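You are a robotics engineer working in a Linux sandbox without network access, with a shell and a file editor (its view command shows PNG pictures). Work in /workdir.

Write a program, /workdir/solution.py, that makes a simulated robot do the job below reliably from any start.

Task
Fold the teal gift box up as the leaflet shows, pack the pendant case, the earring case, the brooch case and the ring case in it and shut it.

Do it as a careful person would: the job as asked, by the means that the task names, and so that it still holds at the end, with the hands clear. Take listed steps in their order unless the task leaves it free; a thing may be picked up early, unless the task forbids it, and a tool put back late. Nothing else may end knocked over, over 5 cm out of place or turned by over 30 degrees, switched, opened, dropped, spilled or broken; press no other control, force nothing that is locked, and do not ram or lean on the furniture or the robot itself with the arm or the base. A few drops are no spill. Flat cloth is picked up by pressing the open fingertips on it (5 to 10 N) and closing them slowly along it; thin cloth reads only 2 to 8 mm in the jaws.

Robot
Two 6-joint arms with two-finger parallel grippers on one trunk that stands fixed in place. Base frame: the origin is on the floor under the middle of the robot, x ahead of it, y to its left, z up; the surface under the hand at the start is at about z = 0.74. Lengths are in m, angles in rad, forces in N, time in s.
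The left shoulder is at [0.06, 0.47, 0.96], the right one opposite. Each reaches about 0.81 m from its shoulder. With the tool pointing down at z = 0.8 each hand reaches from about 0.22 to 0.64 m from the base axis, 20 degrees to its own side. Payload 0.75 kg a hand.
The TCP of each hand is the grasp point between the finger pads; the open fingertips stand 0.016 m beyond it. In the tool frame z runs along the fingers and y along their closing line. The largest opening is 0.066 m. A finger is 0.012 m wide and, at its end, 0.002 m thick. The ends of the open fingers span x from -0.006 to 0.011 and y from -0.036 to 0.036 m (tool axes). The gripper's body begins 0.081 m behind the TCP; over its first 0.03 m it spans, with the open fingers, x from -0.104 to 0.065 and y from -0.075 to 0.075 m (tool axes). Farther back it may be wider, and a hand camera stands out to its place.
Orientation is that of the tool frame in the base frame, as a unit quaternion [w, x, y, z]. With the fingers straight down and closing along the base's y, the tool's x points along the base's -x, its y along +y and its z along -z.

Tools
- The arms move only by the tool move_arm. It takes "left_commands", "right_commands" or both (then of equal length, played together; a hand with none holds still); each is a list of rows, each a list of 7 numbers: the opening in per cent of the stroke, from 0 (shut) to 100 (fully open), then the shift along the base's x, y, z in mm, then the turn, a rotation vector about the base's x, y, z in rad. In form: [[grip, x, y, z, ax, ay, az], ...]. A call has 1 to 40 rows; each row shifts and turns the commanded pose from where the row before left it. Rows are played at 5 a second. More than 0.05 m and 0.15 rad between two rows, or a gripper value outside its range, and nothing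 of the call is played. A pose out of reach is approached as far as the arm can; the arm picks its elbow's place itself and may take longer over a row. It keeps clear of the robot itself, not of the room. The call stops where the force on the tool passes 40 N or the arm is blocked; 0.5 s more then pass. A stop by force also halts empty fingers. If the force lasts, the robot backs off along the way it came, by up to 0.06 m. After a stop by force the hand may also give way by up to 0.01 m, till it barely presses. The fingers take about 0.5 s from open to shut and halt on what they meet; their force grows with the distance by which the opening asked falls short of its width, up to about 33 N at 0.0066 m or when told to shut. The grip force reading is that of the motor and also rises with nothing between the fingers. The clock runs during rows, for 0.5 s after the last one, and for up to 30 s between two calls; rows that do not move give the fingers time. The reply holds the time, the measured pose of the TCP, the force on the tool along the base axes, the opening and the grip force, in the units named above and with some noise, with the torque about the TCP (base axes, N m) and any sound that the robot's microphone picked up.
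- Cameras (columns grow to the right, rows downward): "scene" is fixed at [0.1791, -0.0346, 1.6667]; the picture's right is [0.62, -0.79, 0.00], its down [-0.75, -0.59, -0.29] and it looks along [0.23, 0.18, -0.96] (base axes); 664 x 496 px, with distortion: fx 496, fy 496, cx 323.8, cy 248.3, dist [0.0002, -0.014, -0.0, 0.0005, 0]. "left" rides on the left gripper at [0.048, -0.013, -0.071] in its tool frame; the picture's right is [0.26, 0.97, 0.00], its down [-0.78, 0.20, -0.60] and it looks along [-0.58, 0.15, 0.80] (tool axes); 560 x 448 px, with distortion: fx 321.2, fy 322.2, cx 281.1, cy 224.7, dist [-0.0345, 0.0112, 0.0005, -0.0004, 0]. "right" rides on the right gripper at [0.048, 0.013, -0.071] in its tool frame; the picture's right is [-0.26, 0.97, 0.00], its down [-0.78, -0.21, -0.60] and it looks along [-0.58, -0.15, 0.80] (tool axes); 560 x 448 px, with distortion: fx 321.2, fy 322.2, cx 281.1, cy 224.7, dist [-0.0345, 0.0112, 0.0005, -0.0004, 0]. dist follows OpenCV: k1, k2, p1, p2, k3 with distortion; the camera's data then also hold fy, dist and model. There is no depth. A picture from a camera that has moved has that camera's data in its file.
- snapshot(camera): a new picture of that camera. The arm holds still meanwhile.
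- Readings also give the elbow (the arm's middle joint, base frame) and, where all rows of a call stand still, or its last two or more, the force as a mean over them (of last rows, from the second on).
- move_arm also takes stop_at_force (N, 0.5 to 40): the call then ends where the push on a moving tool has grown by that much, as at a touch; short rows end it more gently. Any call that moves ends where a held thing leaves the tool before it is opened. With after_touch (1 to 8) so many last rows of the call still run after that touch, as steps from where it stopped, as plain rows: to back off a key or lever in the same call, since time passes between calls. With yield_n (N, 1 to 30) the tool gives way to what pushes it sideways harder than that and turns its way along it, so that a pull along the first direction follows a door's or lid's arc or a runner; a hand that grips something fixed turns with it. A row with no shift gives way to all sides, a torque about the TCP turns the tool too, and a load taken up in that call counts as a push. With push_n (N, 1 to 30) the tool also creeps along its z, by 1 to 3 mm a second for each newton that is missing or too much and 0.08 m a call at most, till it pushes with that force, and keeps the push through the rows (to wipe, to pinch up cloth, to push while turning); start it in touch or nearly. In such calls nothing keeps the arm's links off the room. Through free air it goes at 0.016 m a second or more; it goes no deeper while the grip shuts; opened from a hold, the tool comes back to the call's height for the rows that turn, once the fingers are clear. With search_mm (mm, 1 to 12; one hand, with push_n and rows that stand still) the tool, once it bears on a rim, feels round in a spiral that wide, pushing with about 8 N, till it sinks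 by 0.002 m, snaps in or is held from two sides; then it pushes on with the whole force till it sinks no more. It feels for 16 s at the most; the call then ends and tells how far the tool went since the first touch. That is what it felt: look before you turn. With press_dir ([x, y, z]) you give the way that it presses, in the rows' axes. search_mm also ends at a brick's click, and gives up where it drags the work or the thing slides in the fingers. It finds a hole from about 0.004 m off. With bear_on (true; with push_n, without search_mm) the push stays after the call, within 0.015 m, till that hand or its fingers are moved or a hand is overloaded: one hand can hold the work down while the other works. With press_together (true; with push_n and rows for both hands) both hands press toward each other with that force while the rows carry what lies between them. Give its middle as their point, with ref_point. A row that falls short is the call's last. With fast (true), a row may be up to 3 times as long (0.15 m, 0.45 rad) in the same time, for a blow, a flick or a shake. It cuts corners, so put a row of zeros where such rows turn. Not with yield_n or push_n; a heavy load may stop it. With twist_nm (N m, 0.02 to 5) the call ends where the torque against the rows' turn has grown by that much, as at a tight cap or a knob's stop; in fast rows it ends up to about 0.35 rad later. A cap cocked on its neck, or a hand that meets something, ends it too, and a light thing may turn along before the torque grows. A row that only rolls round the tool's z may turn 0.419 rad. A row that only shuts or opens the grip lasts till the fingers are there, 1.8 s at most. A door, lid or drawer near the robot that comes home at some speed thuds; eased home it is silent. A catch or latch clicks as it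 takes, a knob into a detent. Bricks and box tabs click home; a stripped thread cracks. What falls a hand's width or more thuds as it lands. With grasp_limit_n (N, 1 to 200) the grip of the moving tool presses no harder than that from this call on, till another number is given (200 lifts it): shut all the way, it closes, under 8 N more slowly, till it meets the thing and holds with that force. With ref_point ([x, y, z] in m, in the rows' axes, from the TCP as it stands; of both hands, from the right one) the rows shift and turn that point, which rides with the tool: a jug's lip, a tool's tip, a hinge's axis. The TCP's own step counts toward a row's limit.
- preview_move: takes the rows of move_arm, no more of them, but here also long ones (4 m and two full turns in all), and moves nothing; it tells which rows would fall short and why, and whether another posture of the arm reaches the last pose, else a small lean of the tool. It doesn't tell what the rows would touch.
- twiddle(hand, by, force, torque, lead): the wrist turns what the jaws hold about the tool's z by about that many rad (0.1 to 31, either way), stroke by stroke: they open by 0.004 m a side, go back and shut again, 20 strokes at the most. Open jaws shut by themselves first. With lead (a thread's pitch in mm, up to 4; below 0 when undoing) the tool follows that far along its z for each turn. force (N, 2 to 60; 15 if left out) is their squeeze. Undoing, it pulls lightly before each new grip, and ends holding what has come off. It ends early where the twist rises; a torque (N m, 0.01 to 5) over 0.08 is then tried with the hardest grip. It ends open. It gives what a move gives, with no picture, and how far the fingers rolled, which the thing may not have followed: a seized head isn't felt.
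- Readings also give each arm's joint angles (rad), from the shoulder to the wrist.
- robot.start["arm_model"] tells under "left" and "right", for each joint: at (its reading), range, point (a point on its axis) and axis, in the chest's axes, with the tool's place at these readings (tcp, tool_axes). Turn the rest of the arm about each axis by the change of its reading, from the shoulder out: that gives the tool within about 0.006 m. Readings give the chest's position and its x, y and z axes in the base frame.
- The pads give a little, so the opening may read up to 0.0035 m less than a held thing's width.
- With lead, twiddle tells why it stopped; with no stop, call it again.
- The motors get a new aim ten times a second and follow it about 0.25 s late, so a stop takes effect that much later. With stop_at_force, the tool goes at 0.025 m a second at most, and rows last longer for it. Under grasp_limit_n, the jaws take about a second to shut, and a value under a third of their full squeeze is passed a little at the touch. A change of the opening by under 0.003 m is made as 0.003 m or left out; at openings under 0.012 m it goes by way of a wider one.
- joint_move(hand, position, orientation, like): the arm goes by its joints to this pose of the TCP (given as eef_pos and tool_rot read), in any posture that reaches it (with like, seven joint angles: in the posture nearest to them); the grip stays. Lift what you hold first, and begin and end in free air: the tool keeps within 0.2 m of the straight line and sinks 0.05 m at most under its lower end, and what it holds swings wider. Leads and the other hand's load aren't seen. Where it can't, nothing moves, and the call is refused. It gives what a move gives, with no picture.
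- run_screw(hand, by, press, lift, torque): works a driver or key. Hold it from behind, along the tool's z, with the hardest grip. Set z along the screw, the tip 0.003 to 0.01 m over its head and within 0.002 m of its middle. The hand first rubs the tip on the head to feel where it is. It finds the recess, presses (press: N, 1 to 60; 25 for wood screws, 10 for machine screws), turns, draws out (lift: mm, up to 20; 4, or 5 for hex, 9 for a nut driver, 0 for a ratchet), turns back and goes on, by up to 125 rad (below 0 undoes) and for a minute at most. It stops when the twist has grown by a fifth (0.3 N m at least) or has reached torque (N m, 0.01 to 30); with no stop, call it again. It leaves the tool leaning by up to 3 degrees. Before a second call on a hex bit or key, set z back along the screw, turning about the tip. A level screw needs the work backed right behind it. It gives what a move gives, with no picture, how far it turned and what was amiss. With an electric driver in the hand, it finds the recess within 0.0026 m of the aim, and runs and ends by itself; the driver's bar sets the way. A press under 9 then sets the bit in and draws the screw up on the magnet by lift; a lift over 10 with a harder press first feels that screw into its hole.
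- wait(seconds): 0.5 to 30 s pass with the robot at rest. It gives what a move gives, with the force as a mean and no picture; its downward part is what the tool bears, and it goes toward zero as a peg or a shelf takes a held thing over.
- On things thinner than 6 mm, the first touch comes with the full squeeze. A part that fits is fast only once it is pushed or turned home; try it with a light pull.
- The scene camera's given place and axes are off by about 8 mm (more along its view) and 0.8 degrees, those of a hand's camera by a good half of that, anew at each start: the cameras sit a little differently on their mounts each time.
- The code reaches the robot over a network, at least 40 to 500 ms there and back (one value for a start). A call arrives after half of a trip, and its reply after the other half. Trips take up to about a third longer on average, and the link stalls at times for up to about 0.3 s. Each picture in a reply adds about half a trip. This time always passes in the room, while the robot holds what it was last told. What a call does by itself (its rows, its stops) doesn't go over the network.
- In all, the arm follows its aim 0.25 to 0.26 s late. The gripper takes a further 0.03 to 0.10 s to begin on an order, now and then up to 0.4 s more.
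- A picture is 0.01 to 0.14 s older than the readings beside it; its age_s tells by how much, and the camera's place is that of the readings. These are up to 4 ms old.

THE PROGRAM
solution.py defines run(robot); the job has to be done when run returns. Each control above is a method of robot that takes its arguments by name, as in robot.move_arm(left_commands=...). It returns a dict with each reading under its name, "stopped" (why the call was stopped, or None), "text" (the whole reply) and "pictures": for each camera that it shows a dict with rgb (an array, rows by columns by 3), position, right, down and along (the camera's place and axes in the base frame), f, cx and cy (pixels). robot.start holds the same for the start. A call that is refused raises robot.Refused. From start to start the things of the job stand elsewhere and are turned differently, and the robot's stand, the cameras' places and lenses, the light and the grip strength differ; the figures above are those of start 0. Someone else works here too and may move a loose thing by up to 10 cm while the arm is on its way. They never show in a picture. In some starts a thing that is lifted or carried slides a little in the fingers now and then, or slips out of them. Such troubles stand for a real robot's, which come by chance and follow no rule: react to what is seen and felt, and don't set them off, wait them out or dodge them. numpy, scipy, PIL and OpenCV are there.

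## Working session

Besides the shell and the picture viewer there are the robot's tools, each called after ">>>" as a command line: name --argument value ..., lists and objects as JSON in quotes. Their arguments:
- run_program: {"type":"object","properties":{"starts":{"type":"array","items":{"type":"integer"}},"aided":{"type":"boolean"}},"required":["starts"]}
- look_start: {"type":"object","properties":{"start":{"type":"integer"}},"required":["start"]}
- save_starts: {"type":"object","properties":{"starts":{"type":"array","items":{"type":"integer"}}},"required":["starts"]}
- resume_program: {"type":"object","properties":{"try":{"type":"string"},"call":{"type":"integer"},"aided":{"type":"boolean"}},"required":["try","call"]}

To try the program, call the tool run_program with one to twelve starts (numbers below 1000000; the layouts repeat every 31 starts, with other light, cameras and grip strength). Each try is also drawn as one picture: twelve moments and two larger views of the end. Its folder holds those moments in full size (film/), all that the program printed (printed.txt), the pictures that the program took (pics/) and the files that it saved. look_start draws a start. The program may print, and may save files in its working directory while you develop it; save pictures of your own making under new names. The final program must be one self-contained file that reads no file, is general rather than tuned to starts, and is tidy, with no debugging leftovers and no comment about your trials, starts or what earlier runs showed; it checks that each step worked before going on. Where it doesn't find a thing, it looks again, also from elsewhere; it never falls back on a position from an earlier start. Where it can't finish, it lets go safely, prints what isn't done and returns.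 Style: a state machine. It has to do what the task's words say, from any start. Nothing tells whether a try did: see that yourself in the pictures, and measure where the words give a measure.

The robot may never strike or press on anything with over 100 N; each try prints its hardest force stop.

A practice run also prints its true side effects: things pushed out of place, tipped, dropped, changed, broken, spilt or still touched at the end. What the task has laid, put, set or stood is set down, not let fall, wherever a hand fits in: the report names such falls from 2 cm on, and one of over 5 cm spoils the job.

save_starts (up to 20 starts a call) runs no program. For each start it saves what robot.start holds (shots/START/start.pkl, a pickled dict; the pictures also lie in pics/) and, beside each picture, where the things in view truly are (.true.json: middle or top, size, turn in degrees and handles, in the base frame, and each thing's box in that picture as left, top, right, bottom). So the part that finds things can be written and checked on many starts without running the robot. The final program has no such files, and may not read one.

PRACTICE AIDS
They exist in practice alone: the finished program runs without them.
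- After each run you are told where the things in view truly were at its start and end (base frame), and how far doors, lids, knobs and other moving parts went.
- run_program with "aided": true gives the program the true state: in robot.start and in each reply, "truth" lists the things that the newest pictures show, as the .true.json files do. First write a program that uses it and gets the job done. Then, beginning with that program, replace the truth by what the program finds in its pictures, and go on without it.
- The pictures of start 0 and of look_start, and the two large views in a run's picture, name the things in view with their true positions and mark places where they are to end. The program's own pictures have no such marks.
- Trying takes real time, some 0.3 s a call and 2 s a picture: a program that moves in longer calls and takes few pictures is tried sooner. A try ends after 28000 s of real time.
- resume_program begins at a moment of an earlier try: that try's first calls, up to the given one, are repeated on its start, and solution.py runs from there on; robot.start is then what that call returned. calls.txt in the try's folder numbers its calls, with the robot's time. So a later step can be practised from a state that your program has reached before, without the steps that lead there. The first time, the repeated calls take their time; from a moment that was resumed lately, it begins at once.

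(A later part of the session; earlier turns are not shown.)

```bash
cd /workdir && cat src/d_plan.py src/e_strokes.py
```

```text
# ---------------------------------------------------------------- room for the hands and the box

class Hull:
    """A convex piece of the hand as half-spaces, with points along its edges."""

    def __init__(self, corners):
        hull = ConvexHull(corners)
        planes = np.unique(hull.equations.round(6), axis=0)
        self.normals, self.offsets = planes[:, :3], -planes[:, 3]
        on = abs(corners @ self.normals.T - self.offsets) < 1e-5
        self.points = np.concatenate([
            np.linspace(corners[i], corners[j], int(np.linalg.norm(corners[i] - corners[j]) / (2 * MM)) + 2)
            for i, j in combinations(hull.vertices, 2) if (on[i] & on[j]).sum() >= 2])

    def distance(self, points):
        return (points @ self.normals.T - self.offsets).max(axis=-1)


FINGERS = {s: Hull(finger_hull(s, 0.0)) for s in (1, -1)}
PALM_HULLS = [Hull(part) for part in PALM]
# The hand as balls (x, y, z, radius); those of the fingers move apart with them.
PALM_BALLS = np.array([(0, y, -92, 40) for y in (-50, 0, 50)] + [(0, 0, z, 42) for z in (-140, -190)]
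                      + [(-78, 0, -107, 40), (46, 0, -82, 32)]) * MM
FINGER_BALLS = np.array([(4, 2, 6, 11), (2, 7, -14, 18), (0, 14, -45, 27)]) * MM
BODY_X, BODY_Z = 0.182, 0.836              # the robot's own platform reaches this far and this high
BODY_MARGINS = np.repeat([6, 38, 6], [16, 4, 28]) * MM     # for each corner of a hand; its motor needs more
SIDES = ("left", "right")
OTHER = {"left": "right", "right": "left"}


def finger_points(finger, opening):
    return FINGERS[finger].points + finger * opening / 2 * EY


def hand_balls(pose, opening):
    balls = np.concatenate([PALM_BALLS] + [(FINGER_BALLS + (0, opening / 2, 0, 0)) * (1, s, 1, 1) for s in (1, -1)])
    return np.c_[carry(pose, balls[:, :3]), balls[:, 3]]


def balls_apart(a, b):
    """The least gap between two sets of balls; b may be a stack of such sets."""
    gaps = cdist(a[:, :3], b.reshape(-1, 4)[:, :3]) - a[:, 3:] - b.reshape(-1, 4)[:, 3]
    return gaps.min(axis=0).reshape(b.shape[:-1]).min(axis=-1)


def hand_corners(pose, opening):
    return carry(pose, np.concatenate(PALM + [finger_hull(s, opening)[:8] for s in (1, -1)]))


def card_points(angles, panels=PANELS):
    """Points all over these panels, in the box frame."""
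    frames = panel_frames(np.eye(4), angles)
    return np.concatenate([np.empty((0, 3))] + [carry(frames[s.panel], s.cloud) for s in SOLIDS if s.panel in panels])


def clearance(pose, opening, for_palm, for_fingers):
    """The least gap from a hand's palm to one set of points on the card and from its fingers to another."""
    palm, fingers = (carry(inverse(pose), points) for points in (for_palm, for_fingers))
    palm, fingers = palm[palm[:, 2] < -0.05], fingers[(abs(fingers) < 0.08).all(axis=1)]
    gaps = [hull.distance(palm) for hull in PALM_HULLS]
    gaps += [hull.distance(fingers - s * opening / 2 * EY) for s, hull in FINGERS.items()]
    return np.concatenate(gaps).min(initial=0.02) - CARD / 2


class Room:
    """Which of the table is bare, and how high the things on the rest of it may be."""

    CELL, CORNER, SHAPE = 5 * MM, np.array([0.0, -0.7]), (190, 300)
    TALL, BESIDE, LOW = 0.13, 0.05, 0.022
    NEAR_EDGE, FAR = 0.27, 0.6

    def __init__(self):
        self.cells = np.c_[np.indices(self.SHAPE).reshape(2, -1).T * self.CELL + self.CORNER,
                           np.full(np.prod(self.SHAPE), TABLE_Z)]
        self.bare = np.zeros(len(self.cells), bool)
        self.cases = {}                        # where each case was last seen outside the box
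        self.measure()

    def see(self, belief, picture):
        """Any picture can show that the table is bare; only the one from above, that something stands on it."""
        pose = belief.camera(picture)
        pixels, depth = picture.pixels(pose, self.cells)
        seen = (depth > 0.05) & picture.inside(pixels) & ~picture.at(belief.hidden(picture, pose, 6), pixels)
        seen &= ~picture.at(picture.is_teal, pixels)
        colour = np.log(picture.at(picture.rgb, pixels) + 4)
        tint = colour[:, ::2] - colour[:, 1:2]
        card = carry(belief.box(), card_points(belief.angles()))
        near_card = cKDTree(card).query(self.cells, distance_upper_bound=0.05)[0]
        wood = seen & (near_card > 0.015) & (near_card < 0.05) & (tint[:, 0] - tint[:, 1] > 0.3)
        if wood.sum() > 50:
            table = np.linalg.norm(tint - np.median(tint[wood], axis=0), axis=1) < 0.2
            self.bare |= seen & table
            if picture.camera == "scene":
                self.bare &= ~seen | table | (colour.max(axis=1) < np.median(colour[wood, 0]) - 0.6)
        self.bare |= near_card < 9 * MM
        self.measure()

    def measure(self):
        taken = ~self.bare & (self.cells[:, 0] > self.NEAR_EDGE)
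        taken = cv2.morphologyEx(taken.reshape(self.SHAPE).astype(np.uint8), cv2.MORPH_OPEN, np.ones((4, 4), np.uint8))
        heights = np.where(self.cells[:, 0] > self.FAR, self.TALL, self.BESIDE)
        for place in self.cases.values():
            heights[np.linalg.norm(self.cells[:, :2] - place[:2], axis=1) < 0.11] = self.LOW
        self.heights = cv2.dilate(taken * heights.reshape(self.SHAPE), np.ones((5, 5), np.uint8))
        outside, inside = (cv2.distanceTransform(mask, cv2.DIST_L2, 5) for mask in (1 - taken, taken))
        self.distances = (outside - inside) * self.CELL

    def at(self, grid, points):
        index = np.round((points[..., :2] - self.CORNER) / self.CELL).astype(int)
        return grid[np.clip(index[..., 0], 0, self.SHAPE[0] - 1), np.clip(index[..., 1], 0, self.SHAPE[1] - 1)]

    def hand_fits(self, corners):
        """Whether a hand with these corners (or each of many) is clear of the things around and of the robot."""
        height = self.at(self.heights, corners)
        from_body = np.linalg.norm(np.maximum(corners[..., ::2] - (BODY_X, BODY_Z), 0), axis=-1)
        return (((corners[..., 2] > TABLE_Z + height + 0.01) | (height == 0))
                & (from_body > np.resize(BODY_MARGINS, corners.shape[-2]))).all(axis=-1)


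# ---------------------------------------------------------------- choosing a stroke, an arm and a place
# Strokes are given in the box frame, so that they follow the box when it is seen to have moved.

class Stroke:
    """One way to do a step: make(angles) gives its keys for the creases as they are."""

    def __init__(self, make, angles, cost=0.0, sides=SIDES):
        self.make, self.cost, self.sides = make, cost, sides
        keys = make(angles)
        self.keys = [keys[i] for i in np.unique(np.linspace(0, len(keys) - 1, 7).round().astype(int))]
        self.poses = np.array([key.pose for key in self.keys])
        self.wrists = self.poses[:, :3, 3] - Chain.HAND * self.poses[:, :3, 2]
        self.corners = np.concatenate([hand_corners(key.pose, key.opening) for key in self.keys])
        self.balls = np.array([hand_balls(key.pose, key.opening) for key in self.keys])

    def is_clear(self, touched):
        """Whether the hand keeps off the table and the card; the fingers may touch the named panels."""
        rest = [name for name in PANELS if name not in touched]
        return all(hand_corners(key.pose, 0.0)[:8 * len(PALM), 2].min() > 0.015
                   and clearance(key.pose, key.opening, card_points(key.angles), card_points(key.angles, rest)) > 2 * MM
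                   for key in self.keys)

    def ease(self, rig, side, boxes, tried=()):
        """How well an arm can play the stroke with the box in each of these frames; -inf where it cannot.

        It counts against a posture if it is like one that was tried before.
        """
        chain = rig.hands[side].chain
        q = chain.joints(boxes[:, None] @ self.poses) - rig.belief[side][:6]
        room = chain.room(q).min(axis=1)
        able = (side in self.sides) & (room > 0.08) & (abs(np.diff(q, axis=1)).max(axis=(1, 2), initial=0) < 1.5)
        able[able] = rig.room.hand_fits(spread_over(boxes[able], self.corners))
        alike = sum(abs(q[:, -1] - posture).max(axis=1) < 0.3 for hand, posture in tried if hand == side)
        return np.where(able, np.minimum(room, 0.4) - self.cost - 0.08 * alike, -np.inf)


def pressing(spot, lean, heading, spin, angles):
    """The key at which the shut fingers stand on a spot of the box frame."""
    rot = turn(heading * EZ) @ turn(lean * EY) @ turn(spin * EZ) @ DOWN
    tip = np.r_[finger_hull(1, 0)[:4], finger_hull(-1, 0)[:4]]
    low = tip[tip @ rot[2] < (tip @ rot[2]).min() + 0.3 * MM].mean(axis=0)
    return [Key(frame(rot, spot - rot @ low), 0.0, angles=angles)]


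def laid_over(pose, edge):
    """The pose, shifted so that the shut fingers lie across an edge along x, their tips reaching beyond it."""
    pose = shifted(pose, (edge[1] + 6 * MM - carry(pose, finger_hull(1, 0)[:4] * (1, 0, 1))[:, 1].min()) * EY)
    points = carry(pose, np.r_[finger_points(1, 0), finger_points(-1, 0)])
    over = points[abs(points[:, 1] - edge[1]) < MM]
    return shifted(pose, (edge - over[over[:, 2].argmin()]) * (1, 0, 1))


def leaning(wall, spot, lean, heading, spin, angles):
    """The key at which the shut fingers, from outside, lie across a wall's top at a spot of its inner edge."""
    about = frame(np.c_[-PANELS[wall].axis, np.cross(PANELS[wall].axis, EZ), EZ])
    spot = carry(inverse(about), spot)
    return [key._replace(pose=about @ laid_over(key.pose, spot)) for key in pressing(spot, lean, heading, spin, angles)]


TILTS = [(0, 0), *product((22, 43), range(0, 360, 30))]
RIM = np.array([0, -58.4, 44])             # the inner edge of the latched front wall's top, in mm
RIM_TILTS = list(product((45, 55), range(-150, -29, 15)))


def holds_on(spots, stages, wall=None):
    """Ways to press on one of these spots (in mm), flat or on a wall, that keep clear of the card in these stages."""
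    spots = np.array(list(spots)) * MM
    make, tilts = (partial(leaning, wall), RIM_TILTS) if wall else (pressing, TILTS)
    points = np.concatenate([card_points(angles) for angles in stages])
    points = points[points[:, 2] > spots[0, 2] + 3 * MM]
    holds = [Stroke(partial(make, spot, lean * DEG, heading * DEG, spin * DEG), stages[0], lean / 300)
             for spot, (lean, heading), spin in product(spots, tilts, (0, 90, 180, 270))]
    return [hold for hold in holds if hold.corners[:8 * len(PALM), 2].min() > 0.015
            and clearance(hold.poses[0], 0.0, points, points) > 4 * MM]


# A task is one step of the job: the strokes that could do it, the procedure that plays one, and up to two lists of
# holds for the other hand: of the first it needs one all through the stroke, of the second one at its end.
SPANS = slice(None), slice(-1, None)
Task = namedtuple("Task", "name creases strokes holds perform")
Plan = namedtuple("Plan", "score task side stroke holds index", defaults=(None,) * 5)


def standing_walls(angles):
    walls = [name for name in ("left side", "right side") if 60 * DEG < angles[name] < 110 * DEG]
    return walls + ["front"] if is_latched(angles) else walls


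def is_latched(angles):
    return angles["front"] > 78 * DEG and angles["top"] + angles["inner"] > 140 * DEG


class Places:
    """The places to which the box can be slid without touching anything, and the way to each."""

    STEP = np.array([0.015, 0.015, 10 * DEG])

    def __init__(self, rig, margin):
        now, may_turn = rig.belief["place"], standing_walls(rig.belief.angles())
        counts = [np.arange(np.ceil((low - at) / step), (high - at) / step)
                  for low, high, at, step in zip((0.27, -0.05), (0.56, 0.42), now, self.STEP)]
        counts = [np.union1d(steps, [0]) for steps in counts] + [np.arange(-19, 20) if may_turn else [0]]
        cells = np.stack(np.meshgrid(*counts, indexing="ij"), axis=-1)
        self.places, here = now + cells * self.STEP, (cells == 0).all(axis=-1)
        points = card_points(rig.belief.angles())
        rim = np.concatenate([np.linspace(a, b, int(np.linalg.norm(b - a) / 0.015) + 1, endpoint=False)
                              for hull in [points[ConvexHull(points[:, :2]).vertices]]
                              for a, b in zip(hull, np.roll(hull, -1, axis=0))])
        rim = spread_over(placed(self.places.reshape(-1, 3)), rim)
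        space = np.minimum(rig.room.at(rig.room.distances, rim), rim[..., 0] - BODY_X - 6 * MM)
        space = space.min(axis=1).reshape(here.shape)
        self.steps = np.where(here, 0.0, np.inf)
        for step in range(1, here.size):
            free = space >= min(margin, space[here][0] + 3 * MM * (step - 2))
            reached = binary_dilation(np.isfinite(self.steps), np.ones((3, 3, 3))) & free & np.isinf(self.steps)
            if not reached.any():
                break
            self.steps[reached] = step
        self.cells = np.argwhere(np.isfinite(self.steps))
        self.boxes = placed(self.places[tuple(self.cells.T)])
        self.costs = 0.03 * self.steps[tuple(self.cells.T)]

    def way(self, index):
        cell, home, way = self.cells[index], np.argwhere(self.steps == 0)[0], []
        while self.steps[tuple(cell)] > 0:
            way.insert(0, self.places[tuple(cell)])
            nearer = self.cells[(abs(self.cells - cell).max(axis=1) == 1)
                                & (self.steps[tuple(self.cells.T)] < self.steps[tuple(cell)])]
            aim = cell + (home - cell) / self.steps[tuple(cell)]
            cell = min(nearer, key=lambda near: np.linalg.norm(near - aim))
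        return way


def arms_cross(left, right):
    """Whether with the wrists at these points one hand would stand in the way of the other's forearm."""
    crossed = left[..., 1] < right[..., 1] - 0.06
    for side, own, other in (("left", left, right), ("right", right, left)):
        way, apart = unit((Chain(side).shoulder - own)[..., :2]), (other - own)[..., :2]
        along = (apart * way).sum(axis=-1)
        crossed |= (along > 0) & ((apart ** 2).sum(axis=-1) - along ** 2 < 0.085 ** 2)
    return crossed


def crowding(stroke, span, others):
    """The cost of each of some other hands being close to a part of a stroke; infinite where they would touch."""
    apart = balls_apart(np.concatenate(stroke.balls[span]), others)
    return np.where(apart > -0.012, 40 * np.maximum(0.008 - apart, 0), np.inf)


def best_plan(rig, task, boxes, costs=0.0):
    """The best arm, stroke and holds for a task, with the box in one of these frames."""
    best, tried = Plan(-np.inf), rig.tried[task.name]
    if not (task.strokes and all(task.holds)):
        return best
    balls = [np.array([np.concatenate(hold.balls) for hold in holds]) for holds in task.holds]
    wrists = [np.array([hold.wrists[-1:] for hold in holds]) for holds in task.holds]
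    crowded = [[crowding(stroke, span, group) for group, span in zip(balls, SPANS)] for stroke in task.strokes]
    for side in SIDES:
        ease = np.array([stroke.ease(rig, side, boxes, tried) for stroke in task.strokes]) - costs
        places = np.argsort(-ease.max(axis=0))[:1500]
< truncated lines 282-286 >
...able.max(axis=0) for table in tables] or [own], axis=0)
            for j in np.argsort(-hope)[:200]:
                if hope[j] <= best.score:
                    break
                box, columns = boxes[places[j]], []
                for table, theirs, span in zip(tables, wrists, SPANS):
                    pair = {side: carry(box, stroke.wrists[span]), OTHER[side]: carry(box, theirs)}
                    columns.append(np.where(arms_cross(**pair).any(axis=1), -np.inf, table[:, j]))
                score = 0.6 * own[j] + 0.4 * min([column.max() for column in columns] or [own[j]])
                if score > best.score:
                    best = Plan(score, task, side, stroke,
                                [holds[column.argmax()] for holds, column in zip(task.holds, columns)], places[j])
    return best


def plan_any(rig, makers, content):
    """A plan for one of some tasks, and the way along which to slide the box first if no plan reaches this score."""
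    tasks, best = [], Plan(-np.inf)
    for make in makers:
        tasks.append(make())
        best = max(best, best_plan(rig, tasks[-1], rig.belief.box()[None]), key=lambda plan: plan.score)
        if best.score > content:
            return best, []
    for margin, enough in ((0.012, 0.0), (0.002, -np.inf)):
        places = Places(rig, margin)
        moved = max((best_plan(rig, task, places.boxes, places.costs) for task in tasks), key=lambda plan: plan.score)
        plan, way = (moved, places.way(moved.index)) if moved.score > best.score + 0.06 else (best, [])
        if plan.score > enough:
            return plan, way
    raise Trouble(f"no hand finds a way to {tasks[0].name}")


# ---------------------------------------------------------------- strokes
# A fold frame is a crease's own: x out along the unfolded panel, y toward its inner face, z along the hinge.
# A hand in it leans outward by `lean` and along the hinge by `pitch`; `flip` turns it half round.

LENGTH = {"side": 40.1 * MM, "wing": 32.2 * MM, "flap": 31.5 * MM, "inner": 39.4 * MM, "front": 41.6 * MM,
          "lid": 124.8 * MM}
ROLL = ("front", "top", "inner")
COVER = ("back", "lid", "flap")
SQUARE = np.pi / 2
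FORK = 0.03                                # the opening at which one finger works alone
OUTER, INNER = 1, -1


def length_of(crease):
    return LENGTH[crease.split()[-1]]


def fold_frame(crease, angles):
    panel = PANELS[crease]
    own = frame(np.c_[np.cross(EZ, panel.axis), EZ, panel.axis], panel.pivot)
    return panel_frames(np.eye(4), angles)[panel.parent] @ own


def edge_at(length, angle, u):
    """Where the back of a panel ends, in its fold frame."""
    return length * radial(angle) + CARD / 2 * radial(angle - SQUARE) + u * EZ


def fork(point, opening, finger, lean, pitch, flip):
    """A pose that closes across the hinge, with the outer or the inner fingertip at a point."""
    across = np.array([np.cos(lean), -np.sin(lean), 0])
    along = -np.cos(pitch) * np.array([np.sin(lean), np.cos(lean), 0]) - np.sin(pitch) * EZ
    pose = tool_pose(point, along, flip * across, TIP + flip * finger * opening / 2 * EY)
    return shifted(pose, 5 * MM * abs(pose[1, 0]) * EY)


def behind(hinge, angle, length, overlap, u, opening, finger, lean, pitch, flip):
    """A pose in which one finger touches the back of a panel, reaching this far over its edge."""
    way = max(angle, SQUARE)
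    point = hinge + edge_at(length, angle, u) - overlap * radial(way)
    pose = fork((point[0], max(point[1], 3 * MM), point[2]), opening, finger, lean, pitch, flip)
    spots, out = carry(pose, finger_points(flip * finger, opening)) - hinge, radial(way - SQUARE)
    past_edge = (length - spots @ radial(angle)) / max(out @ radial(angle), 1e-6)
    past_back = (spots @ radial(angle + SQUARE) + CARD / 2) / max(-out @ radial(angle + SQUARE), 1e-6)
    return shifted(pose, np.minimum(past_edge, past_back).max() * out)


def coming_to(keys, aside, height=0.025):
    """The keys, after two more that come down beside the first and then close in on it."""
    first = keys[0]._replace(pose=shifted(keys[0].pose, aside), push=NO_PUSH)
    return [first._replace(pose=shifted(first.pose, -height * first.pose[:3, 2])), first] + keys


def lift_keys(crease, u, pitch, flip, angles, tilt=0.0, end=50 * DEG):
    """One finger stands on the blank, the other takes a flat panel by its edge; tilting the hand raises the edge."""
    length, base, spare = length_of(crease), fold_frame(crease, angles), 6.5 * MM
    stand = np.array([-min(0.02, STROKE - length - spare), CARD / 2, u])

    def key(angle, spare=0.0, height=0.0):
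        reach = edge_at(length, angle, u) - stand
        width = min(np.linalg.norm(reach) + spare, STROKE)
        pose = fork(stand + height * EY, width, INNER, -np.arctan2(reach[1], reach[0]) - tilt, pitch, flip)
        return Key(base @ pose, width, angles={**angles, crease: angle})

    return ([key(0, spare, height * MM) for height in (30, 7, 0)] + [key(angle) for angle in np.linspace(0, end, 7)]
            + [key(end, STROKE, height * MM) for height in (4, 30)])


def last_hinge(creases, angles):
    """The hinge of the last of some panels in a row and its angle, in the fold frame of the first."""
    hinge = (inverse(fold_frame(creases[0], angles)) @ fold_frame(creases[-1], angles))[:3, 3] * (1, 1, 0)
    return hinge, sum(angles[name] for name in creases)


def sweep_keys(creases, end, u, lean, pitch, flip, angles):
    """The outer finger gets behind the raised edge of a row of panels and carries the first round to the end angle."""
    length, start, base, keys = length_of(creases[-1]), angles[creases[0]], fold_frame(creases[0], angles), []
    for turned in np.linspace(0, end - start, int((end - start) / (11 * DEG)) + 2):
        load = min(1, turned / (15 * DEG))
        state = {**angles, creases[0]: start + turned, **{name: angles[name] + 7 * DEG * load for name in creases[1:]}}
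        hinge, angle = last_hinge(creases, state)
        overlap = length * np.interp(angle, (35 * DEG, 60 * DEG), (0.5, 0.27))
        pose = behind(hinge, angle, length, overlap, u, FORK, OUTER, lean, pitch, flip)
        keys.append(Key(base @ pose, FORK, base[:3, :3] @ radial(max(angle, 50 * DEG) + SQUARE) * 5 * load, state))
    return coming_to(keys, 8 * MM * base[:3, 0])


def there_and_back(start, peak, rest, count):
    return [*np.linspace(start, peak, count), *np.linspace(peak, rest, count // 2 + 1)[1:]]


def ear_keys(ear, end, pitch, flip, angles):
    """The fingers take an ear by its faces from above, turn it about its hinge, and last draw its side upright."""
    side = PANELS[ear].parent

    def key(angle, lean=min(angles[side], 84 * DEG), over=0.0):
        state = {**angles, ear: angle, side: lean}
        base = fold_frame(ear, state)
        up = np.sign(base[2, 2]) * EZ
        height = carry(inverse(base), PANELS[side].pivot) * EZ + (23 * MM + over) * up
        along = -np.cos(pitch) * up - np.sin(pitch) * radial(angle)
        return Key(base @ tool_pose(0.032 * radial(angle) + height, along, flip * radial(angle + SQUARE)), 0.026,
                   angles=state)

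    return ([key(angles[ear], over=0.035)] + [key(angle) for angle in there_and_back(angles[ear], end, 87 * DEG, 13)]
            + [key(87 * DEG, SQUARE)])


def crimp_keys(u, pitch, flip, angles):
    """The fingers take the inner wall by its faces and bend it on its own crease, sparing that of the wall top."""
    base = fold_frame("front", angles)

    def key(stage, over=0.0):
        state = {**angles, **dict(zip(ROLL, stage))}
        hinge, angle = last_hinge(ROLL, state)
        point = hinge + (0.011 + over) * radial(angle) + u * EZ
        return Key(base @ fork(point, 0.0, OUTER, SQUARE - angle, pitch, flip), 0.026, angles=state)

    start, (peak, rest) = [angles[name] for name in ROLL], np.array([(30, 15, 82), (38, 14, 38)]) * DEG
    return [key(start, 0.045)] + [key(stage) for stage in there_and_back(start, peak, rest, 9)]


def roll_keys(u, lean, pitch, flip, angles):
    """The inner finger stands the front up, folds the inner wall down and draws it and the top in over the ears."""
    base, keys = fold_frame("front", angles), []
    stages = np.array([[angles[name] / DEG for name in ROLL], (88, 22, max(50, angles["inner"] / DEG + 8)),
                       (88, 22, 115), (88, 55, 122)]) * DEG
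    for share in np.r_[np.linspace(0, 0.15, 4), np.linspace(0.2, 1, 13)]:
        state = {**angles, **{name: np.interp(share, (0, 0.2, 0.8, 1), values) for name, values in zip(ROLL, stages.T)}}
        hinge, angle = last_hinge(ROLL, state)
        reach, force, tilt, spare = (np.interp(share, (0, 0.2, 0.35, 0.8, 1), values) for values in (
            np.array([27, 33, 34, 34, 34]) * MM, (1, 6, 8, 8, 8), lean * np.array([0.45, 1, 1, 0.75, 0]),
            np.array([8, 8, 0, 0, 0]) * MM))
        wall = edge_at(0.025, stages[-1, 0], 0)[0]
        width = (wall - (hinge + edge_at(reach, angle, 0))[0]) / np.cos(tilt) + spare if share >= 0.2 else 0.048
        push = force * radial(min(angle, np.pi) + SQUARE)
        pose = behind(hinge, angle, LENGTH["inner"], LENGTH["inner"] - reach, u, width, INNER, tilt, pitch, flip)
        keys.append(Key(base @ pose, width, base[:3, :3] @ push, state))
    return coming_to(keys, 12 * MM * base[:3, 0])


def wall_keys(wall, u, pitch, flip, angles):
    """The fingers come down over a standing wall, to take it by its faces and hold it upright."""
    base, middle = fold_frame(wall, angles), np.array([-3.4 * MM * (wall == "front"), length_of(wall), u])
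    return [Key(base @ fork(middle + over * EY, 0.0, OUTER, 0.0, pitch, flip), FORK, angles=angles)
            for over in (0.02, -0.02)]


def clamp_keys(wall, u, lean, pitch, flip, angles):
    """The open fingers stand astride the top of a wall, leaning away from the box, to pinch it and bear down on it."""
    overlap = np.interp(lean, (0, 40 * DEG), (0.016, 0.011))
    edge = edge_at(length_of(wall), angles[wall], u) + CARD * radial(angles[wall] + SQUARE)
    width = (CARD + (overlap - 3 * MM) * np.sin(lean)) / np.cos(lean)
    pose = fork(edge - overlap * radial(SQUARE - lean), width, INNER, lean, pitch, flip)
    return [Key(fold_frame(wall, angles) @ pose, width + 0.018, angles=angles)]


def choices(make, angles, touched, **options):
    """Of the strokes for all combinations of these options, each given as {value: cost}, those that have room."""
    strokes = (Stroke(partial(make, *(value for value, _ in combination)), angles, sum(cost for _, cost in combination))
               for combination in product(*(option.items() for option in options.values())))
    return [stroke for stroke in strokes if stroke.is_clear(touched)]


def degrees(*values, best=0, cost=0.003):
    return {value * DEG: abs(value - best) * cost for value in values}


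def millimetres(*values, best=0, cost=0.001):
    return {value * MM: abs(value - best) * cost for value in values}


FLIPS = {1: 0.0, -1: 0.0}


def back_keys(wing, along, lean, share, flip, angles, end=91 * DEG):
    """The fingers take a standing wing by its faces, and raise the lid and the back wall by it."""
    spot = PANELS[wing].pivot * (1, 0, 1) + along * EY + 14 * MM * np.cross(EZ, PANELS[wing].axis)

    def key(angle, over=0.0):
        state = {**angles, "back": angle}
        face = panel_frames(np.eye(4), state)[wing]
        rot = turn((lean + share * (angle - angles["back"])) * EX) @ turn(8 * DEG * PANELS[wing].axis)
        return Key(tool_pose(carry(face, spot) + over * rot @ EZ, rot @ -EZ, flip * rot @ EX), 0.026, angles=state)

    return [key(angles["back"], 0.04)] + [key(angle) for angle in there_and_back(angles["back"], end, 34 * DEG, 10)]


def lid_keys(u, lean, pitch, flip, angles, end=66 * DEG):
    """The inner finger gets behind the lid and carries it over, till the outer one stands behind the back wall."""
    base, keys = fold_frame("back", angles), []
    width = (60 * MM * np.sin(end) + 0.5 * MM) / np.cos(lean)
    stages = np.r_[np.linspace((angles["back"], angles["lid"], 0.035), (SQUARE, 5 * DEG, 0.04), 6),
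                   np.linspace((SQUARE, 15 * DEG, 0.052), (SQUARE, 35 * DEG, 0.065), 3),
                   np.linspace((SQUARE, 50 * DEG, 0.065), (SQUARE, end, 0.065), 3)]
    for back, lid, overlap in stages:
        lid = max(lid, min(angles["lid"], 50 * DEG))
        state = {**angles, "back": back, "lid": lid}
        pose = behind(*last_hinge(COVER[:2], state), LENGTH["lid"], overlap, u, width, INNER, lean, pitch, flip)
        push = radial(back + lid + SQUARE) * 0.25 / (LENGTH["lid"] - overlap)
        keys.append(Key(base @ pose, width, base[:3, :3] @ push, state))
    return coming_to(keys, 0.022 * EY)


def lowered(key, lid, force):
    """The last of the lid's keys, tipped about its outer fingertip till the lid is at this angle."""
    tips = carry(key.pose, [TIP + s * key.opening / 2 * EY for s in (1, -1)])
    pivot = tips[tips[:, 1].argmax()]
    return Key(swing(pivot, (lid - key.angles["lid"]) * EX) @ key.pose, key.opening, force, {**key.angles, "lid": lid})


def tuck_keys(stages, u, lean, pitch, flip, angles):
    """The shut fingers, from the front, carry the flap through these angles of back wall, lid and flap."""
    base, keys = fold_frame("back", angles), []
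    for stage in stages:
        state = {**angles, **dict(zip(COVER, stage))}
        hinge, angle = last_hinge(COVER, state)
        pose = behind(hinge, angle, LENGTH["flap"], 0.011, u, 0.0, OUTER, -lean, pitch, flip)
        force = np.interp(state["flap"], (angles["flap"], 105 * DEG), (1, 7))
        keys.append(Key(base @ pose, 0.0, base[:3, :3] @ radial(angle + SQUARE) * force, state))
    return keys


def rim_key(u, lean, pitch, flip, angles):
    """The shut fingers lie across the top of the front wall, leaning away from the box."""
    pose = fold_frame("back", angles) @ fork(np.zeros(3), 0.0, OUTER, -lean, pitch, flip)
    return Key(laid_over(pose, RIM * MM + u * EX), 0.0, angles=angles)


def front_keys(u, lean, pitch, flip, angles):
    """All that the hand at the front does while the lid is shut: it holds the rim, then folds the flap."""
    stages = np.array([(90, 67, 50), (90, 71, 108)]) * DEG
    return [rim_key(u, lean, pitch, flip, angles)] + tuck_keys(stages, u, lean, pitch, flip, angles)


def grasp_key(name, axis, pitch, flip):
    """The open fingers round a case, in its frame, closing along one of its axes."""
    across = flip * np.eye(3)[axis]
    along = turn(pitch * across) @ -EZ
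    tip = (CASE_FOOT + 10 * MM) * EZ + along * (3.5 * MM - 5 * MM * abs(np.sin(pitch))) / np.cos(pitch)
    return Key(tool_pose(tip, along, across), 2 * CASES[name][axis] + 6 * MM)


def setting_keys(slot, grasp, angles):
    """The fingers bring a case down onto its place in the box."""
    return [Key(shifted(slot @ grasp.pose, height * EZ), grasp.opening, angles=angles) for height in (0.05, 0.025, 0.0)]
```

```bash
cd /workdir && cat src/g_steps.py
```

```text
# ---------------------------------------------------------------- folding

HOLD = 15.0                                # how hard the other hand bears on the blank, in N
# How hard a lifting hand bears down, pinches, and pushes toward the hinge, in N.
LIFT_PRESS, LIFT_SQUEEZE, LIFT_THRUST = 22.0, 10.0, 6.0
PITCHES = degrees(0, -15, 15, -30, 30, cost=0.006)
DWELL = 4.0                                # how long a crease is kept bent for it to take its set, in s
# For each kind of panel: how far it is bent, and the least angle at which it has to rest afterwards.
BENDS = {"side": (149, 75), "ear": (152, 72), "front": (80, 25), "wing": (163, 86), "flap": (112, 42), "back": (91, 18)}


def kind_of(crease):
    return crease.split()[-1]


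def set_after(angle):
    """The angle that a crease springs back to after it was bent this far."""
    return 0.6 * angle - 4 * DEG


def holding(strokes, xs, ys, z=3, wall=None):
    """The holds on a grid of spots (in mm) that stay clear of the card while these strokes fold it."""
    return holds_on(product(xs, ys, [z]), [key.angles for key in strokes[0].keys], wall) if strokes else []


def holding_sides(strokes, angles):
    """Such holds on the side walls, which an arm reaches from farther off than the floor."""
    holds = []
    for wall in standing_walls(angles)[:2] if strokes else ():
        card = np.concatenate([card_points(key.angles, set(PANELS) - {wall}) for key in strokes[0].keys])
        clamps = choices(partial(clamp_keys, wall), angles, [wall], u=millimetres(0, -25, 25, -49, 49),
                         lean=degrees(0, 20, 40, best=-20), pitch=degrees(0, -22, 22, -42, 42, cost=0.001), flip=FLIPS)
        holds += [hold for hold in clamps if clearance(hold.poses[0], hold.keys[0].opening, card, card) > 4 * MM]
    return holds


def expect(belief, **angles):
    for name, angle in angles.items():
        belief.guess(name, angle, 8 * DEG)


def lifting(crease, angles):
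    flat = [name for name in PANELS if angles.get(name, 0.0) < 7 * DEG]
    shift = 35 if kind_of(crease) == "side" else 15
    strokes = choices(partial(lift_keys, crease), angles, flat, u=millimetres(0, -shift, shift),
                      pitch=degrees(0, -15, 15, -30, 30, cost=0.01), flip=FLIPS)
    return Task(f"lift the {crease}", [crease], strokes, [], lift)


def level(rig, side, stroke):
    """Rock the standing hand till its weight is just passing to the outer finger. Returns the keys with that tilt."""
    hand, flip = rig.hands[side], stroke.make.args[-1]
    tilt, step, bore = 0.0, 1.2 * DEG, set()
    while step > 0.4 * DEG and abs(tilt) < 5 * DEG:
        rig.bear(side, LIFT_PRESS)
        finger = INNER if flip * rig.pose(side)[:3, 0] @ hand.torque > 0.05 else OUTER
        bore.add(finger)
        step /= len(bore)
        tilt += finger * step
        keys = stroke.make(rig.belief.angles(), tilt - 0.15 * DEG)
        follow(rig, side, pushing(keys[2:3], hand.push), 0.025)
    return keys


def lift(rig, plan):
    side, hand, crease = plan.side, rig.hands[plan.side], plan.task.creases[0]
    make_way(rig, side, rig.belief.box() @ plan.stroke.poses[0])
    keys = reach_for(rig, side, plan.stroke)
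    follow(rig, side, keys[1:2])
    rig.settle(side)
    follow(rig, side, keys[2:3] + pushing(keys[2:3], -0.8 * LIFT_PRESS * EZ), 0.025)
    keys = level(rig, side, plan.stroke)
    rig.bear(side, LIFT_PRESS)
    follow(rig, side, pushing(keys[3:4], hand.push), 0.025)
    if rig.grip(side, 0.0, grasp_limit_n=LIFT_SQUEEZE) > keys[3].opening - 0.012:
        push = np.clip(hand.push[2], -LIFT_PRESS - 6, -LIFT_PRESS + 1) * EZ - LIFT_THRUST * fold_frame(crease, {})[:3, 0]
        follow(rig, side, pushing(shut_on(keys[3:-2]), push), 0.03)
    rig.grip(side, hand.width + 3.5 * MM, grasp_limit_n=200)
    follow(rig, side, keys[-2:], 0.04)
    rig.belief.disturb(6 * MM)
    expect(rig.belief, **{crease: 15 * DEG})


def sweeping(creases, angles):
    crease, kind = creases[0], kind_of(creases[0])
    shift, away = 30 if kind in ("side", "front") else 15, np.sign(PANELS[crease].axis[1])
    strokes = choices(partial(sweep_keys, creases, BENDS[kind][0] * DEG), angles, creases,
                      u=millimetres(0, -shift, shift), lean=degrees(22, 32, best=28), pitch=PITCHES, flip=FLIPS)
    spots = {"side": (away * np.array([58, 25]), (0, -42, 42, -85, 85)), "front": ((0, -40, 40), (0, 40)),
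             "wing": (away * np.array([50, 10]), (150, 180, 210)), "flap": ((0, -30, 30), (120, 140))}[kind]
    holds = holding(strokes, *spots) + (holding_sides(strokes, angles) if kind == "front" else [])
    return Task(f"fold the {crease} up", list(creases[::2]), strokes, [holds], sweep)


def sweep(rig, plan):
    side, crease = plan.side, plan.task.creases[0]
    press(rig, OTHER[side], plan.holds[0], HOLD)
    keys = reach_for(rig, side, plan.stroke)
    rest = set_after(keys[-1].angles[crease])
    follow(rig, side, [keys[1]._replace(pose=shifted(keys[1].pose, 5 * MM * EZ))])
    rig.settle(side)
    follow_held(rig, side, keys[1:], 0.04)
    rig.wait(DWELL)
    follow_held(rig, side, pushing([key for key in keys[:1:-1] if key.angles[crease] > rest - 15 * DEG], NO_PUSH), 0.06)
    rig.back_off(side, 0.045)
    unpress(rig, OTHER[side])
    expect(rig.belief, **{crease: rest})
    for name in borne_by([crease]):
        rig.belief.loosen(name, 5 * DEG)


def twisting(ear, angles):
    strokes = choices(partial(ear_keys, ear, BENDS["ear"][0] * DEG), angles, [ear, PANELS[ear].parent],
                      pitch=degrees(0, -15, 15), flip=FLIPS)
    holds = holding(strokes, (0, -62, 62), (-135, -88, 0, 88, 130)) + holding_sides(strokes, angles)
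    return Task(f"fold the {ear} in", [ear], strokes, [holds], partial(bend, 12.0, HOLD, DWELL))


def crimping(angles):
    strokes = choices(crimp_keys, angles, ROLL, u=millimetres(0, -30, 30), pitch=PITCHES, flip=FLIPS)
    holds = holding(strokes, (0, -35, 35), [45]) + holding(strokes, (0, -62, 62), [90]) + holding_sides(strokes, angles)
    return Task("crease the inner wall", ["inner", "front"], strokes, [holds], partial(bend, 200.0, HOLD, DWELL))


def raising(angles):
    wings = ["left wing", "right wing"]
    strokes = choices(back_keys, angles, wings, wing=dict.fromkeys(wings, 0.0), along=millimetres(155, 170, best=170),
                      lean=degrees(0, 15), share={0.3: 0.05, 0.5: 0.0}, flip=FLIPS)
    holds = holding(strokes, (0, -45, 45), [-28]) + holding(strokes, (0, -55, 55), RIM[1:2], RIM[2], "front")
    return Task("raise the back wall", ["back"], strokes, [holds], partial(bend, 8.0, 22.0, 0.5))


def bend(squeeze, force, dwell, rig, plan):
    """Take a panel by its faces, carry it through the stroke and back to where its crease will rest, and let go."""
    side, crease = plan.side, plan.task.creases[0]
    press(rig, OTHER[side], plan.holds[0], force)
    keys = reach_for(rig, side, plan.stroke)
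    turning = np.argmax([key.angles[crease] for key in keys]) + 1
    follow(rig, side, keys[:2])
    if rig.grip(side, 0.0, grasp_limit_n=squeeze) > 7 * MM:
        raise Trouble(f"the fingers did not close on the {crease}")
    follow(rig, side, shut_on(keys[2:turning]), 0.06)
    rig.wait(dwell)
    follow(rig, side, shut_on(keys[turning:]), 0.08)
    rig.grip(side, keys[0].opening, grasp_limit_n=200)
    rig.back_off(side, 0.04)
    unpress(rig, OTHER[side])
    expect(rig.belief, **{name: keys[-1].angles[name] for name in plan.task.creases})


def rolling(angles):
    ears = ["left front ear", "right front ear"]
    strokes = choices(roll_keys, angles, [*ROLL, *ears], u=millimetres(0, -15, 15, -30, 30), lean=degrees(32, best=32),
                      pitch=PITCHES, flip=FLIPS)
    on_top = holds_on(product((-68, 68), [-60], [46.5]), [strokes[0].keys[-1].angles], "front") if strokes else []
    holds = holding(strokes, (0, -25, 25), [48]) + holding_sides(strokes, angles)
    return Task("fold the inner wall down", ["front", "inner"], strokes, [holds, on_top], roll)


def roll(rig, plan):
    """Roll the front over its ears, pinch it and latch it; if it does not latch, let it unroll gently."""
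    side, other, belief = plan.side, OTHER[plan.side], rig.belief
    press(rig, other, plan.holds[0], 18.0)
    keys = reach_for(rig, side, plan.stroke)
    follow_held(rig, side, keys[1:7], 0.04)
    follow_held(rig, side, keys[7:], 0.012)
    if pinch(rig, side) and latch(rig, side, plan.holds[1]):
        rig.grip(side, FORK)
        rig.back_off(side, 0.05)
        belief.lock_front()
    else:
        if not rig.holder:
            press(rig, other, plan.holds[0], 18.0, look=False)
        follow(rig, side, pushing(keys[::-1], NO_PUSH), 0.06)
        expect(belief, front=52 * DEG, top=25 * DEG, inner=68 * DEG)
    unpress(rig, other)
    belief.disturb(5 * MM)


def pinch(rig, side):
    """Squeeze the rolled wall flat; each time the fingers ease off they sink to a better hold. Returns if it is."""
    for _ in range(5):
        width = rig.grip(side, 0.0)
        if width < 10 * MM:
            return True
        rig.grip(side, width + 5 * MM)
    return False


def latch(rig, side, hold):
    """The other hand presses on the wall top while this one pinches by fits. Returns whether the tabs clicked home."""
    other, rig.sounds = OTHER[side], ""
    expect(rig.belief, front=SQUARE, top=58 * DEG, inner=122 * DEG)
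    unpress(rig, other)
    press(rig, other, hold, 24.0, look=False)
    for force in (24, 24, 27, 30, 33, 33, 33):
        rig.bear(other, force)
        rig.grip(side, 13 * MM)
        rig.grip(side, 0.0)
        if rig.sounds.count("click") >= 2:
            return True
    unpress(rig, other)
    return False


def step_for(crease, angles):
    """What has to be done next to a crease, as a maker of that task; None if it is folded."""
    kind, angle = kind_of(crease), angles[crease]
    if kind == "side" and any(angles[ear] > 30 * DEG for ear in borne_by([crease])[1:]):
        return None
    if angle < BENDS[kind][1] * DEG:
        if kind == "ear":
            return partial(twisting, crease, angles)
        if kind == "back":
            return partial(raising, angles)
        creases = ROLL if kind == "front" else (crease,)
        if sum(angles[name] for name in creases) < 6 * DEG:
            return partial(lifting, creases[-1], angles)
        return partial(sweeping, creases, angles)
    if kind == "front" and not is_latched(angles):
        return partial(crimping if angles["inner"] < 22 * DEG else rolling, angles)
    return None


FOLDS = [("left side", "right side"), ("left front ear", "right front ear", "left back ear", "right back ear"),
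         ("front",), ("left wing", "right wing", "flap"), ("back",)]


def folding_steps(angles):
    """The steps that are open in the first stage of the folding that is not done."""
    for stage in FOLDS:
        steps = [step for step in (step_for(crease, angles) for crease in stage) if step]
        if steps:
            return steps
    return []


# ---------------------------------------------------------------- packing

def spot_cases(rig, picture, names, reach=0.14, least=0.8):
    """Look for cases near where they were last seen, and note where they are. Returns the names of those found."""
    belief, room, found = rig.belief, rig.room, []
    for name in names:
        last = place_of(belief.box() @ belief.packed[name]) if name in belief.packed else room.cases.get(name)
        place, score = find_case(belief, picture, name, *(((0.4, -0.05), 0.36) if last is None else (last, reach)))
        if score > (0.88 if last is None else least):
            period = SQUARE if CASES[name][0] == CASES[name][1] else np.pi
            place[2] -= 0 if last is None else period * np.round((place[2] - last[2]) / period)
            in_box = inverse(belief.box()) @ placed(place)
            belief.packed.pop(name, None)
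            if lies_inside(name, in_box):
                belief.packed[name] = in_box
            else:
                room.cases[name] = place
            found.append(name)
    room.measure()
    return found


def locate(rig, name):
    """Find a case, and note where the other loose ones lie."""
    loose = [other for other in CASES if other not in rig.belief.packed or other == name]
    if name in spot_cases(rig, overlook(rig), loose):
        return
    for near in (rig.room.cases.get(name, (0.42, -0.14)), rig.belief["place"]):
        for picture in views_of(rig, np.r_[near[:2], TABLE_Z], ("right", "left"), (0, 25)):
            rig.belief.packed.pop(name, None)
            rig.room.cases[name] = np.r_[near[:2], 0.0]
            if name in spot_cases(rig, picture, [name], 0.2):
                return
    raise Trouble(f"the {name} is not to be seen")


class Transfer(Stroke):
    """One way to pack a case: how the fingers come down round it, how they hold it, and where it goes."""

    def __init__(self, pick, grasp, slot, *how):
        super().__init__(partial(setting_keys, slot, grasp), *how)
        self.pick, self.grasp, self.slot = pick, grasp, slot


def free_slots(name, packed):
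    """The frames for a case in the free quarters of the box: near its middle, but clear of these points."""
    half, slots = CASES[name], []
    shifts = np.array(list(product((0, 5, 10), (0, 2, 4)))) * MM
    for quarter in product((-1, 1), repeat=2):
        spots = INSIDE_MIDDLE + quarter * (shifts + (half[0] + 7 * MM, 23.5 * MM))
        gaps = (abs(packed[:, :2] - spots[:, None]) - half).max(axis=2).min(axis=1, initial=7 * MM)
        best = np.argmax(gaps - 0.2 * shifts.sum(axis=1))
        if gaps[best] > 2 * MM:
            slots += [frame(turn(yaw * EZ), (*spots[best], 0))
                      for yaw in np.arange(0, 4, 1 if half[0] == half[1] else 2) * SQUARE]
    return slots


def packing(rig, name):
    belief, angles, case = rig.belief, rig.belief.angles(), placed(rig.room.cases[name])
    packed = np.reshape([case_points(other, at) for other, at in belief.packed.items()], (-1, 3))
    in_box, slots = np.r_[card_points(angles, CREASES), packed], free_slots(name, packed)
    around = np.concatenate([carry(belief.box(), in_box)] + [
        case_points(other, placed(at)) for other, at in rig.room.cases.items() if other not in (name, *belief.packed)])
    strokes = []
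    pitches, skews = degrees(0, -15, 15, -28, 28, -40, 40), degrees(0, -22, 22, cost=0.01)
    for axis, pitch, skew, flip in product((0, 1), pitches, skews, FLIPS):
        grasp = grasp_key(name, axis, pitch, flip)
        needed = grasp.opening / np.cos(skew) + 0.015 * abs(np.tan(skew))
        pick = Key(frame(turn(skew * EZ)) @ grasp.pose, min(needed + 7 * MM, STROKE))
        pose = case @ pick.pose
        sides = [side for side in SIDES if rig.hands[side].chain.room(rig.solve(side, pose)) > 0.1]
        if (sides and needed < STROKE and rig.room.hand_fits(hand_corners(pose, 0)[:8 * len(PALM)])
                and clearance(pose, pick.opening, around, around) > 0):
            strokes += [Transfer(pick, grasp, slot, angles, pitches[pitch] + skews[skew], sides) for slot in slots
                        if clearance(slot @ grasp.pose, grasp.opening, in_box, in_box) > -0.5 * MM]
    return Task(f"pack the {name}", [], strokes, [], partial(pack, name))


def pack(name, rig, plan):
    side, belief, before = plan.side, rig.belief, rig.room.cases[name]
    pick, grasp = plan.stroke.pick, plan.stroke.grasp

    def over_case(height):
        return rig.within_reach(side, shifted(placed(rig.room.cases[name]) @ pick.pose, height * EZ))

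    park(rig, OTHER[side])
    rig.travel(side, over_case(0.06), STROKE)
    if not spot_cases(rig, rig.picture(side), [name], 0.02, 0.55) or abs(rig.room.cases[name][2] - before[2]) > 0.3:
        raise Trouble(f"the {name} has moved")
    rig.move(side, Key(over_case(0.022), pick.opening))
    rig.settle(side)
    rig.move(side, over_case(0), speed=0.04)
    if abs(rig.grip(side, 0.0) - grasp.opening + 7.5 * MM) > 4.5 * MM:
        raise Trouble(f"the fingers missed the {name}")
    try:
        keys, belief.loaded = shut_on(plan.stroke.keys), side
        rig.travel(side, rig.within_reach(side, belief.box() @ keys[0].pose), margin=0.018)
        confirm(rig, side)
        follow(rig, side, keys[:1])
        rig.settle(side)
        follow(rig, side, keys[1:] + [keys[-1]._replace(push=-3 * EZ)], 0.04)
    except Trouble:
        if rig.hands[side].width > grasp.opening / 2:
            rig.travel(side, over_case(0), margin=0.018)
        raise
    finally:
        belief.loaded = None
    rig.move(side, Key(rig.aim(side), 0.0))
    rig.grip(side, grasp.opening)
    follow(rig, side, plan.stroke.keys[::-1])
    belief.packed[name] = plan.stroke.slot
    check_packed(rig, side, list(CASES)[::-1] if len(belief.packed) == len(CASES) else [name])


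def check_packed(rig, side, names):
    """See these cases in the box; one that does not show there counts as loose again."""
    belief = rig.belief
    while names:
        name = names[0]
        for picture in views_of(rig, (belief.box() @ belief.packed[name])[:3, 3], (side, OTHER[side]), (0, 25)):
            found = spot_cases(rig, picture, names, 0.03, 0.55) if take_in(belief, picture) is not None else []
            names = [other for other in names if other not in found]
            if name in found:
                break
        else:
            del belief.packed[names.pop(0)]


# ---------------------------------------------------------------- shutting

def shutting(angles):
    strokes = choices(lid_keys, angles, COVER, u=millimetres(0), lean=degrees(28, best=28), pitch=PITCHES, flip=FLIPS)
    fronts = choices(front_keys, angles, PANELS, u=millimetres(0), lean=degrees(38, 46, best=40), pitch=PITCHES,
                     flip=FLIPS)
    return Task("shut the lid", ["lid", "back", "flap"], strokes, [fronts], shut)


def shut(rig, plan):
    """One hand brings the lid over; the other holds the box meanwhile, then folds the flap in behind the front wall."""
    belief, side, front, hold = rig.belief, plan.side, OTHER[plan.side], plan.holds[0]
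    press(rig, front, hold, 22.0)
    keys = plan.stroke.make(belief.angles())
    rig.travel(side, belief.box() @ keys[0].pose, keys[0].opening)
    follow(rig, side, keys[1:-2])
    follow(rig, front, [Key(shifted(hold.poses[0], np.array(way) * MM), 0.0) for way in (0, (0, -8, 8), (0, -40, 35))])
    follow(rig, side, keys[-2:], 0.04)
    box, last = belief.box(), keys[-1]
    for name, angle, spread in (("back", SQUARE, 1), ("lid", last.angles["lid"], 4), ("flap", belief.angle("flap"), 4),
                                ("left back ear", SQUARE, 1), ("right back ear", SQUARE, 1)):
        belief.guess(name, angle, spread * DEG)
    belief.disturb(4 * MM)
    take_in(belief, rig.picture(front), searches=[(0.0, 0.0)])
    angles = belief.angles()
    back, lid, flap = (angles[name] for name in COVER)

    def on_flap(lid_angle, flap_angle):
        return tuck_keys([(back, lid_angle, flap_angle)], *hold.make.args, angles)[0]

    def on_lid(angle, down, forward):
        key = lowered(last, angle + last.angles["lid"] - lid, np.array([0, -forward, -down]))
        return Key(box @ key.pose, key.opening, box[:3, :3] @ key.push)

    def together(key, angle, down):
        rig.move_both({front: on_box(rig, [key]), side: [on_lid(angle, down, key.push[1])]}, 0.025)

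    key, out = on_flap(lid, flap), panel_frames(np.eye(4), angles)["flap"][:3, :3] @ -EZ
    follow(rig, front, [Key(shifted(key.pose, way), 0.0) for way in (0.012 * out - 0.02 * EY, 0.006 * out)], 0.06)
    rig.settle(front)
    for i, stage in enumerate(np.linspace((lid, flap), (lid + 3 * DEG, 118 * DEG), 6)):
        key = on_flap(*stage)
        together(key, *((lid, 4) if i < 2 else (lid - 1.5 * DEG, 0)))
    drop = carry(key.pose, TIP)[2] - 48 * MM
    key = key._replace(pose=shifted(key.pose, (0, -0.15 * drop, -drop)), push=key.push - 1.5 * EZ)
    together(key, lid + 0.4 * DEG * drop / MM - 2 * DEG, 0)
    together(key, 80 * DEG, 6)
    together(Key(shifted(key.pose, (0, -0.014, 0.003)), 0.0), 81 * DEG, 8)
    follow(rig, front, [Key(shifted(key.pose, (0, -0.05, 0.035)), 0.0)])
    rig.move(side, on_lid(88 * DEG, 12, 3), on_lid(93 * DEG, 15, 3), speed=0.02)
    rig.move(side, rig.aim(side), shifted(rig.aim(side), box[:3, :3] @ (0, 0.003, 0.008)), speed=0.02)
    rig.back_off(side, 0.05)
    belief.disturb(4 * MM)
    expect(belief, back=88 * DEG, lid=93 * DEG, flap=87 * DEG)


def is_shut(angles):
    return angles["back"] > 80 * DEG and angles["back"] + angles["lid"] > 175 * DEG
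```

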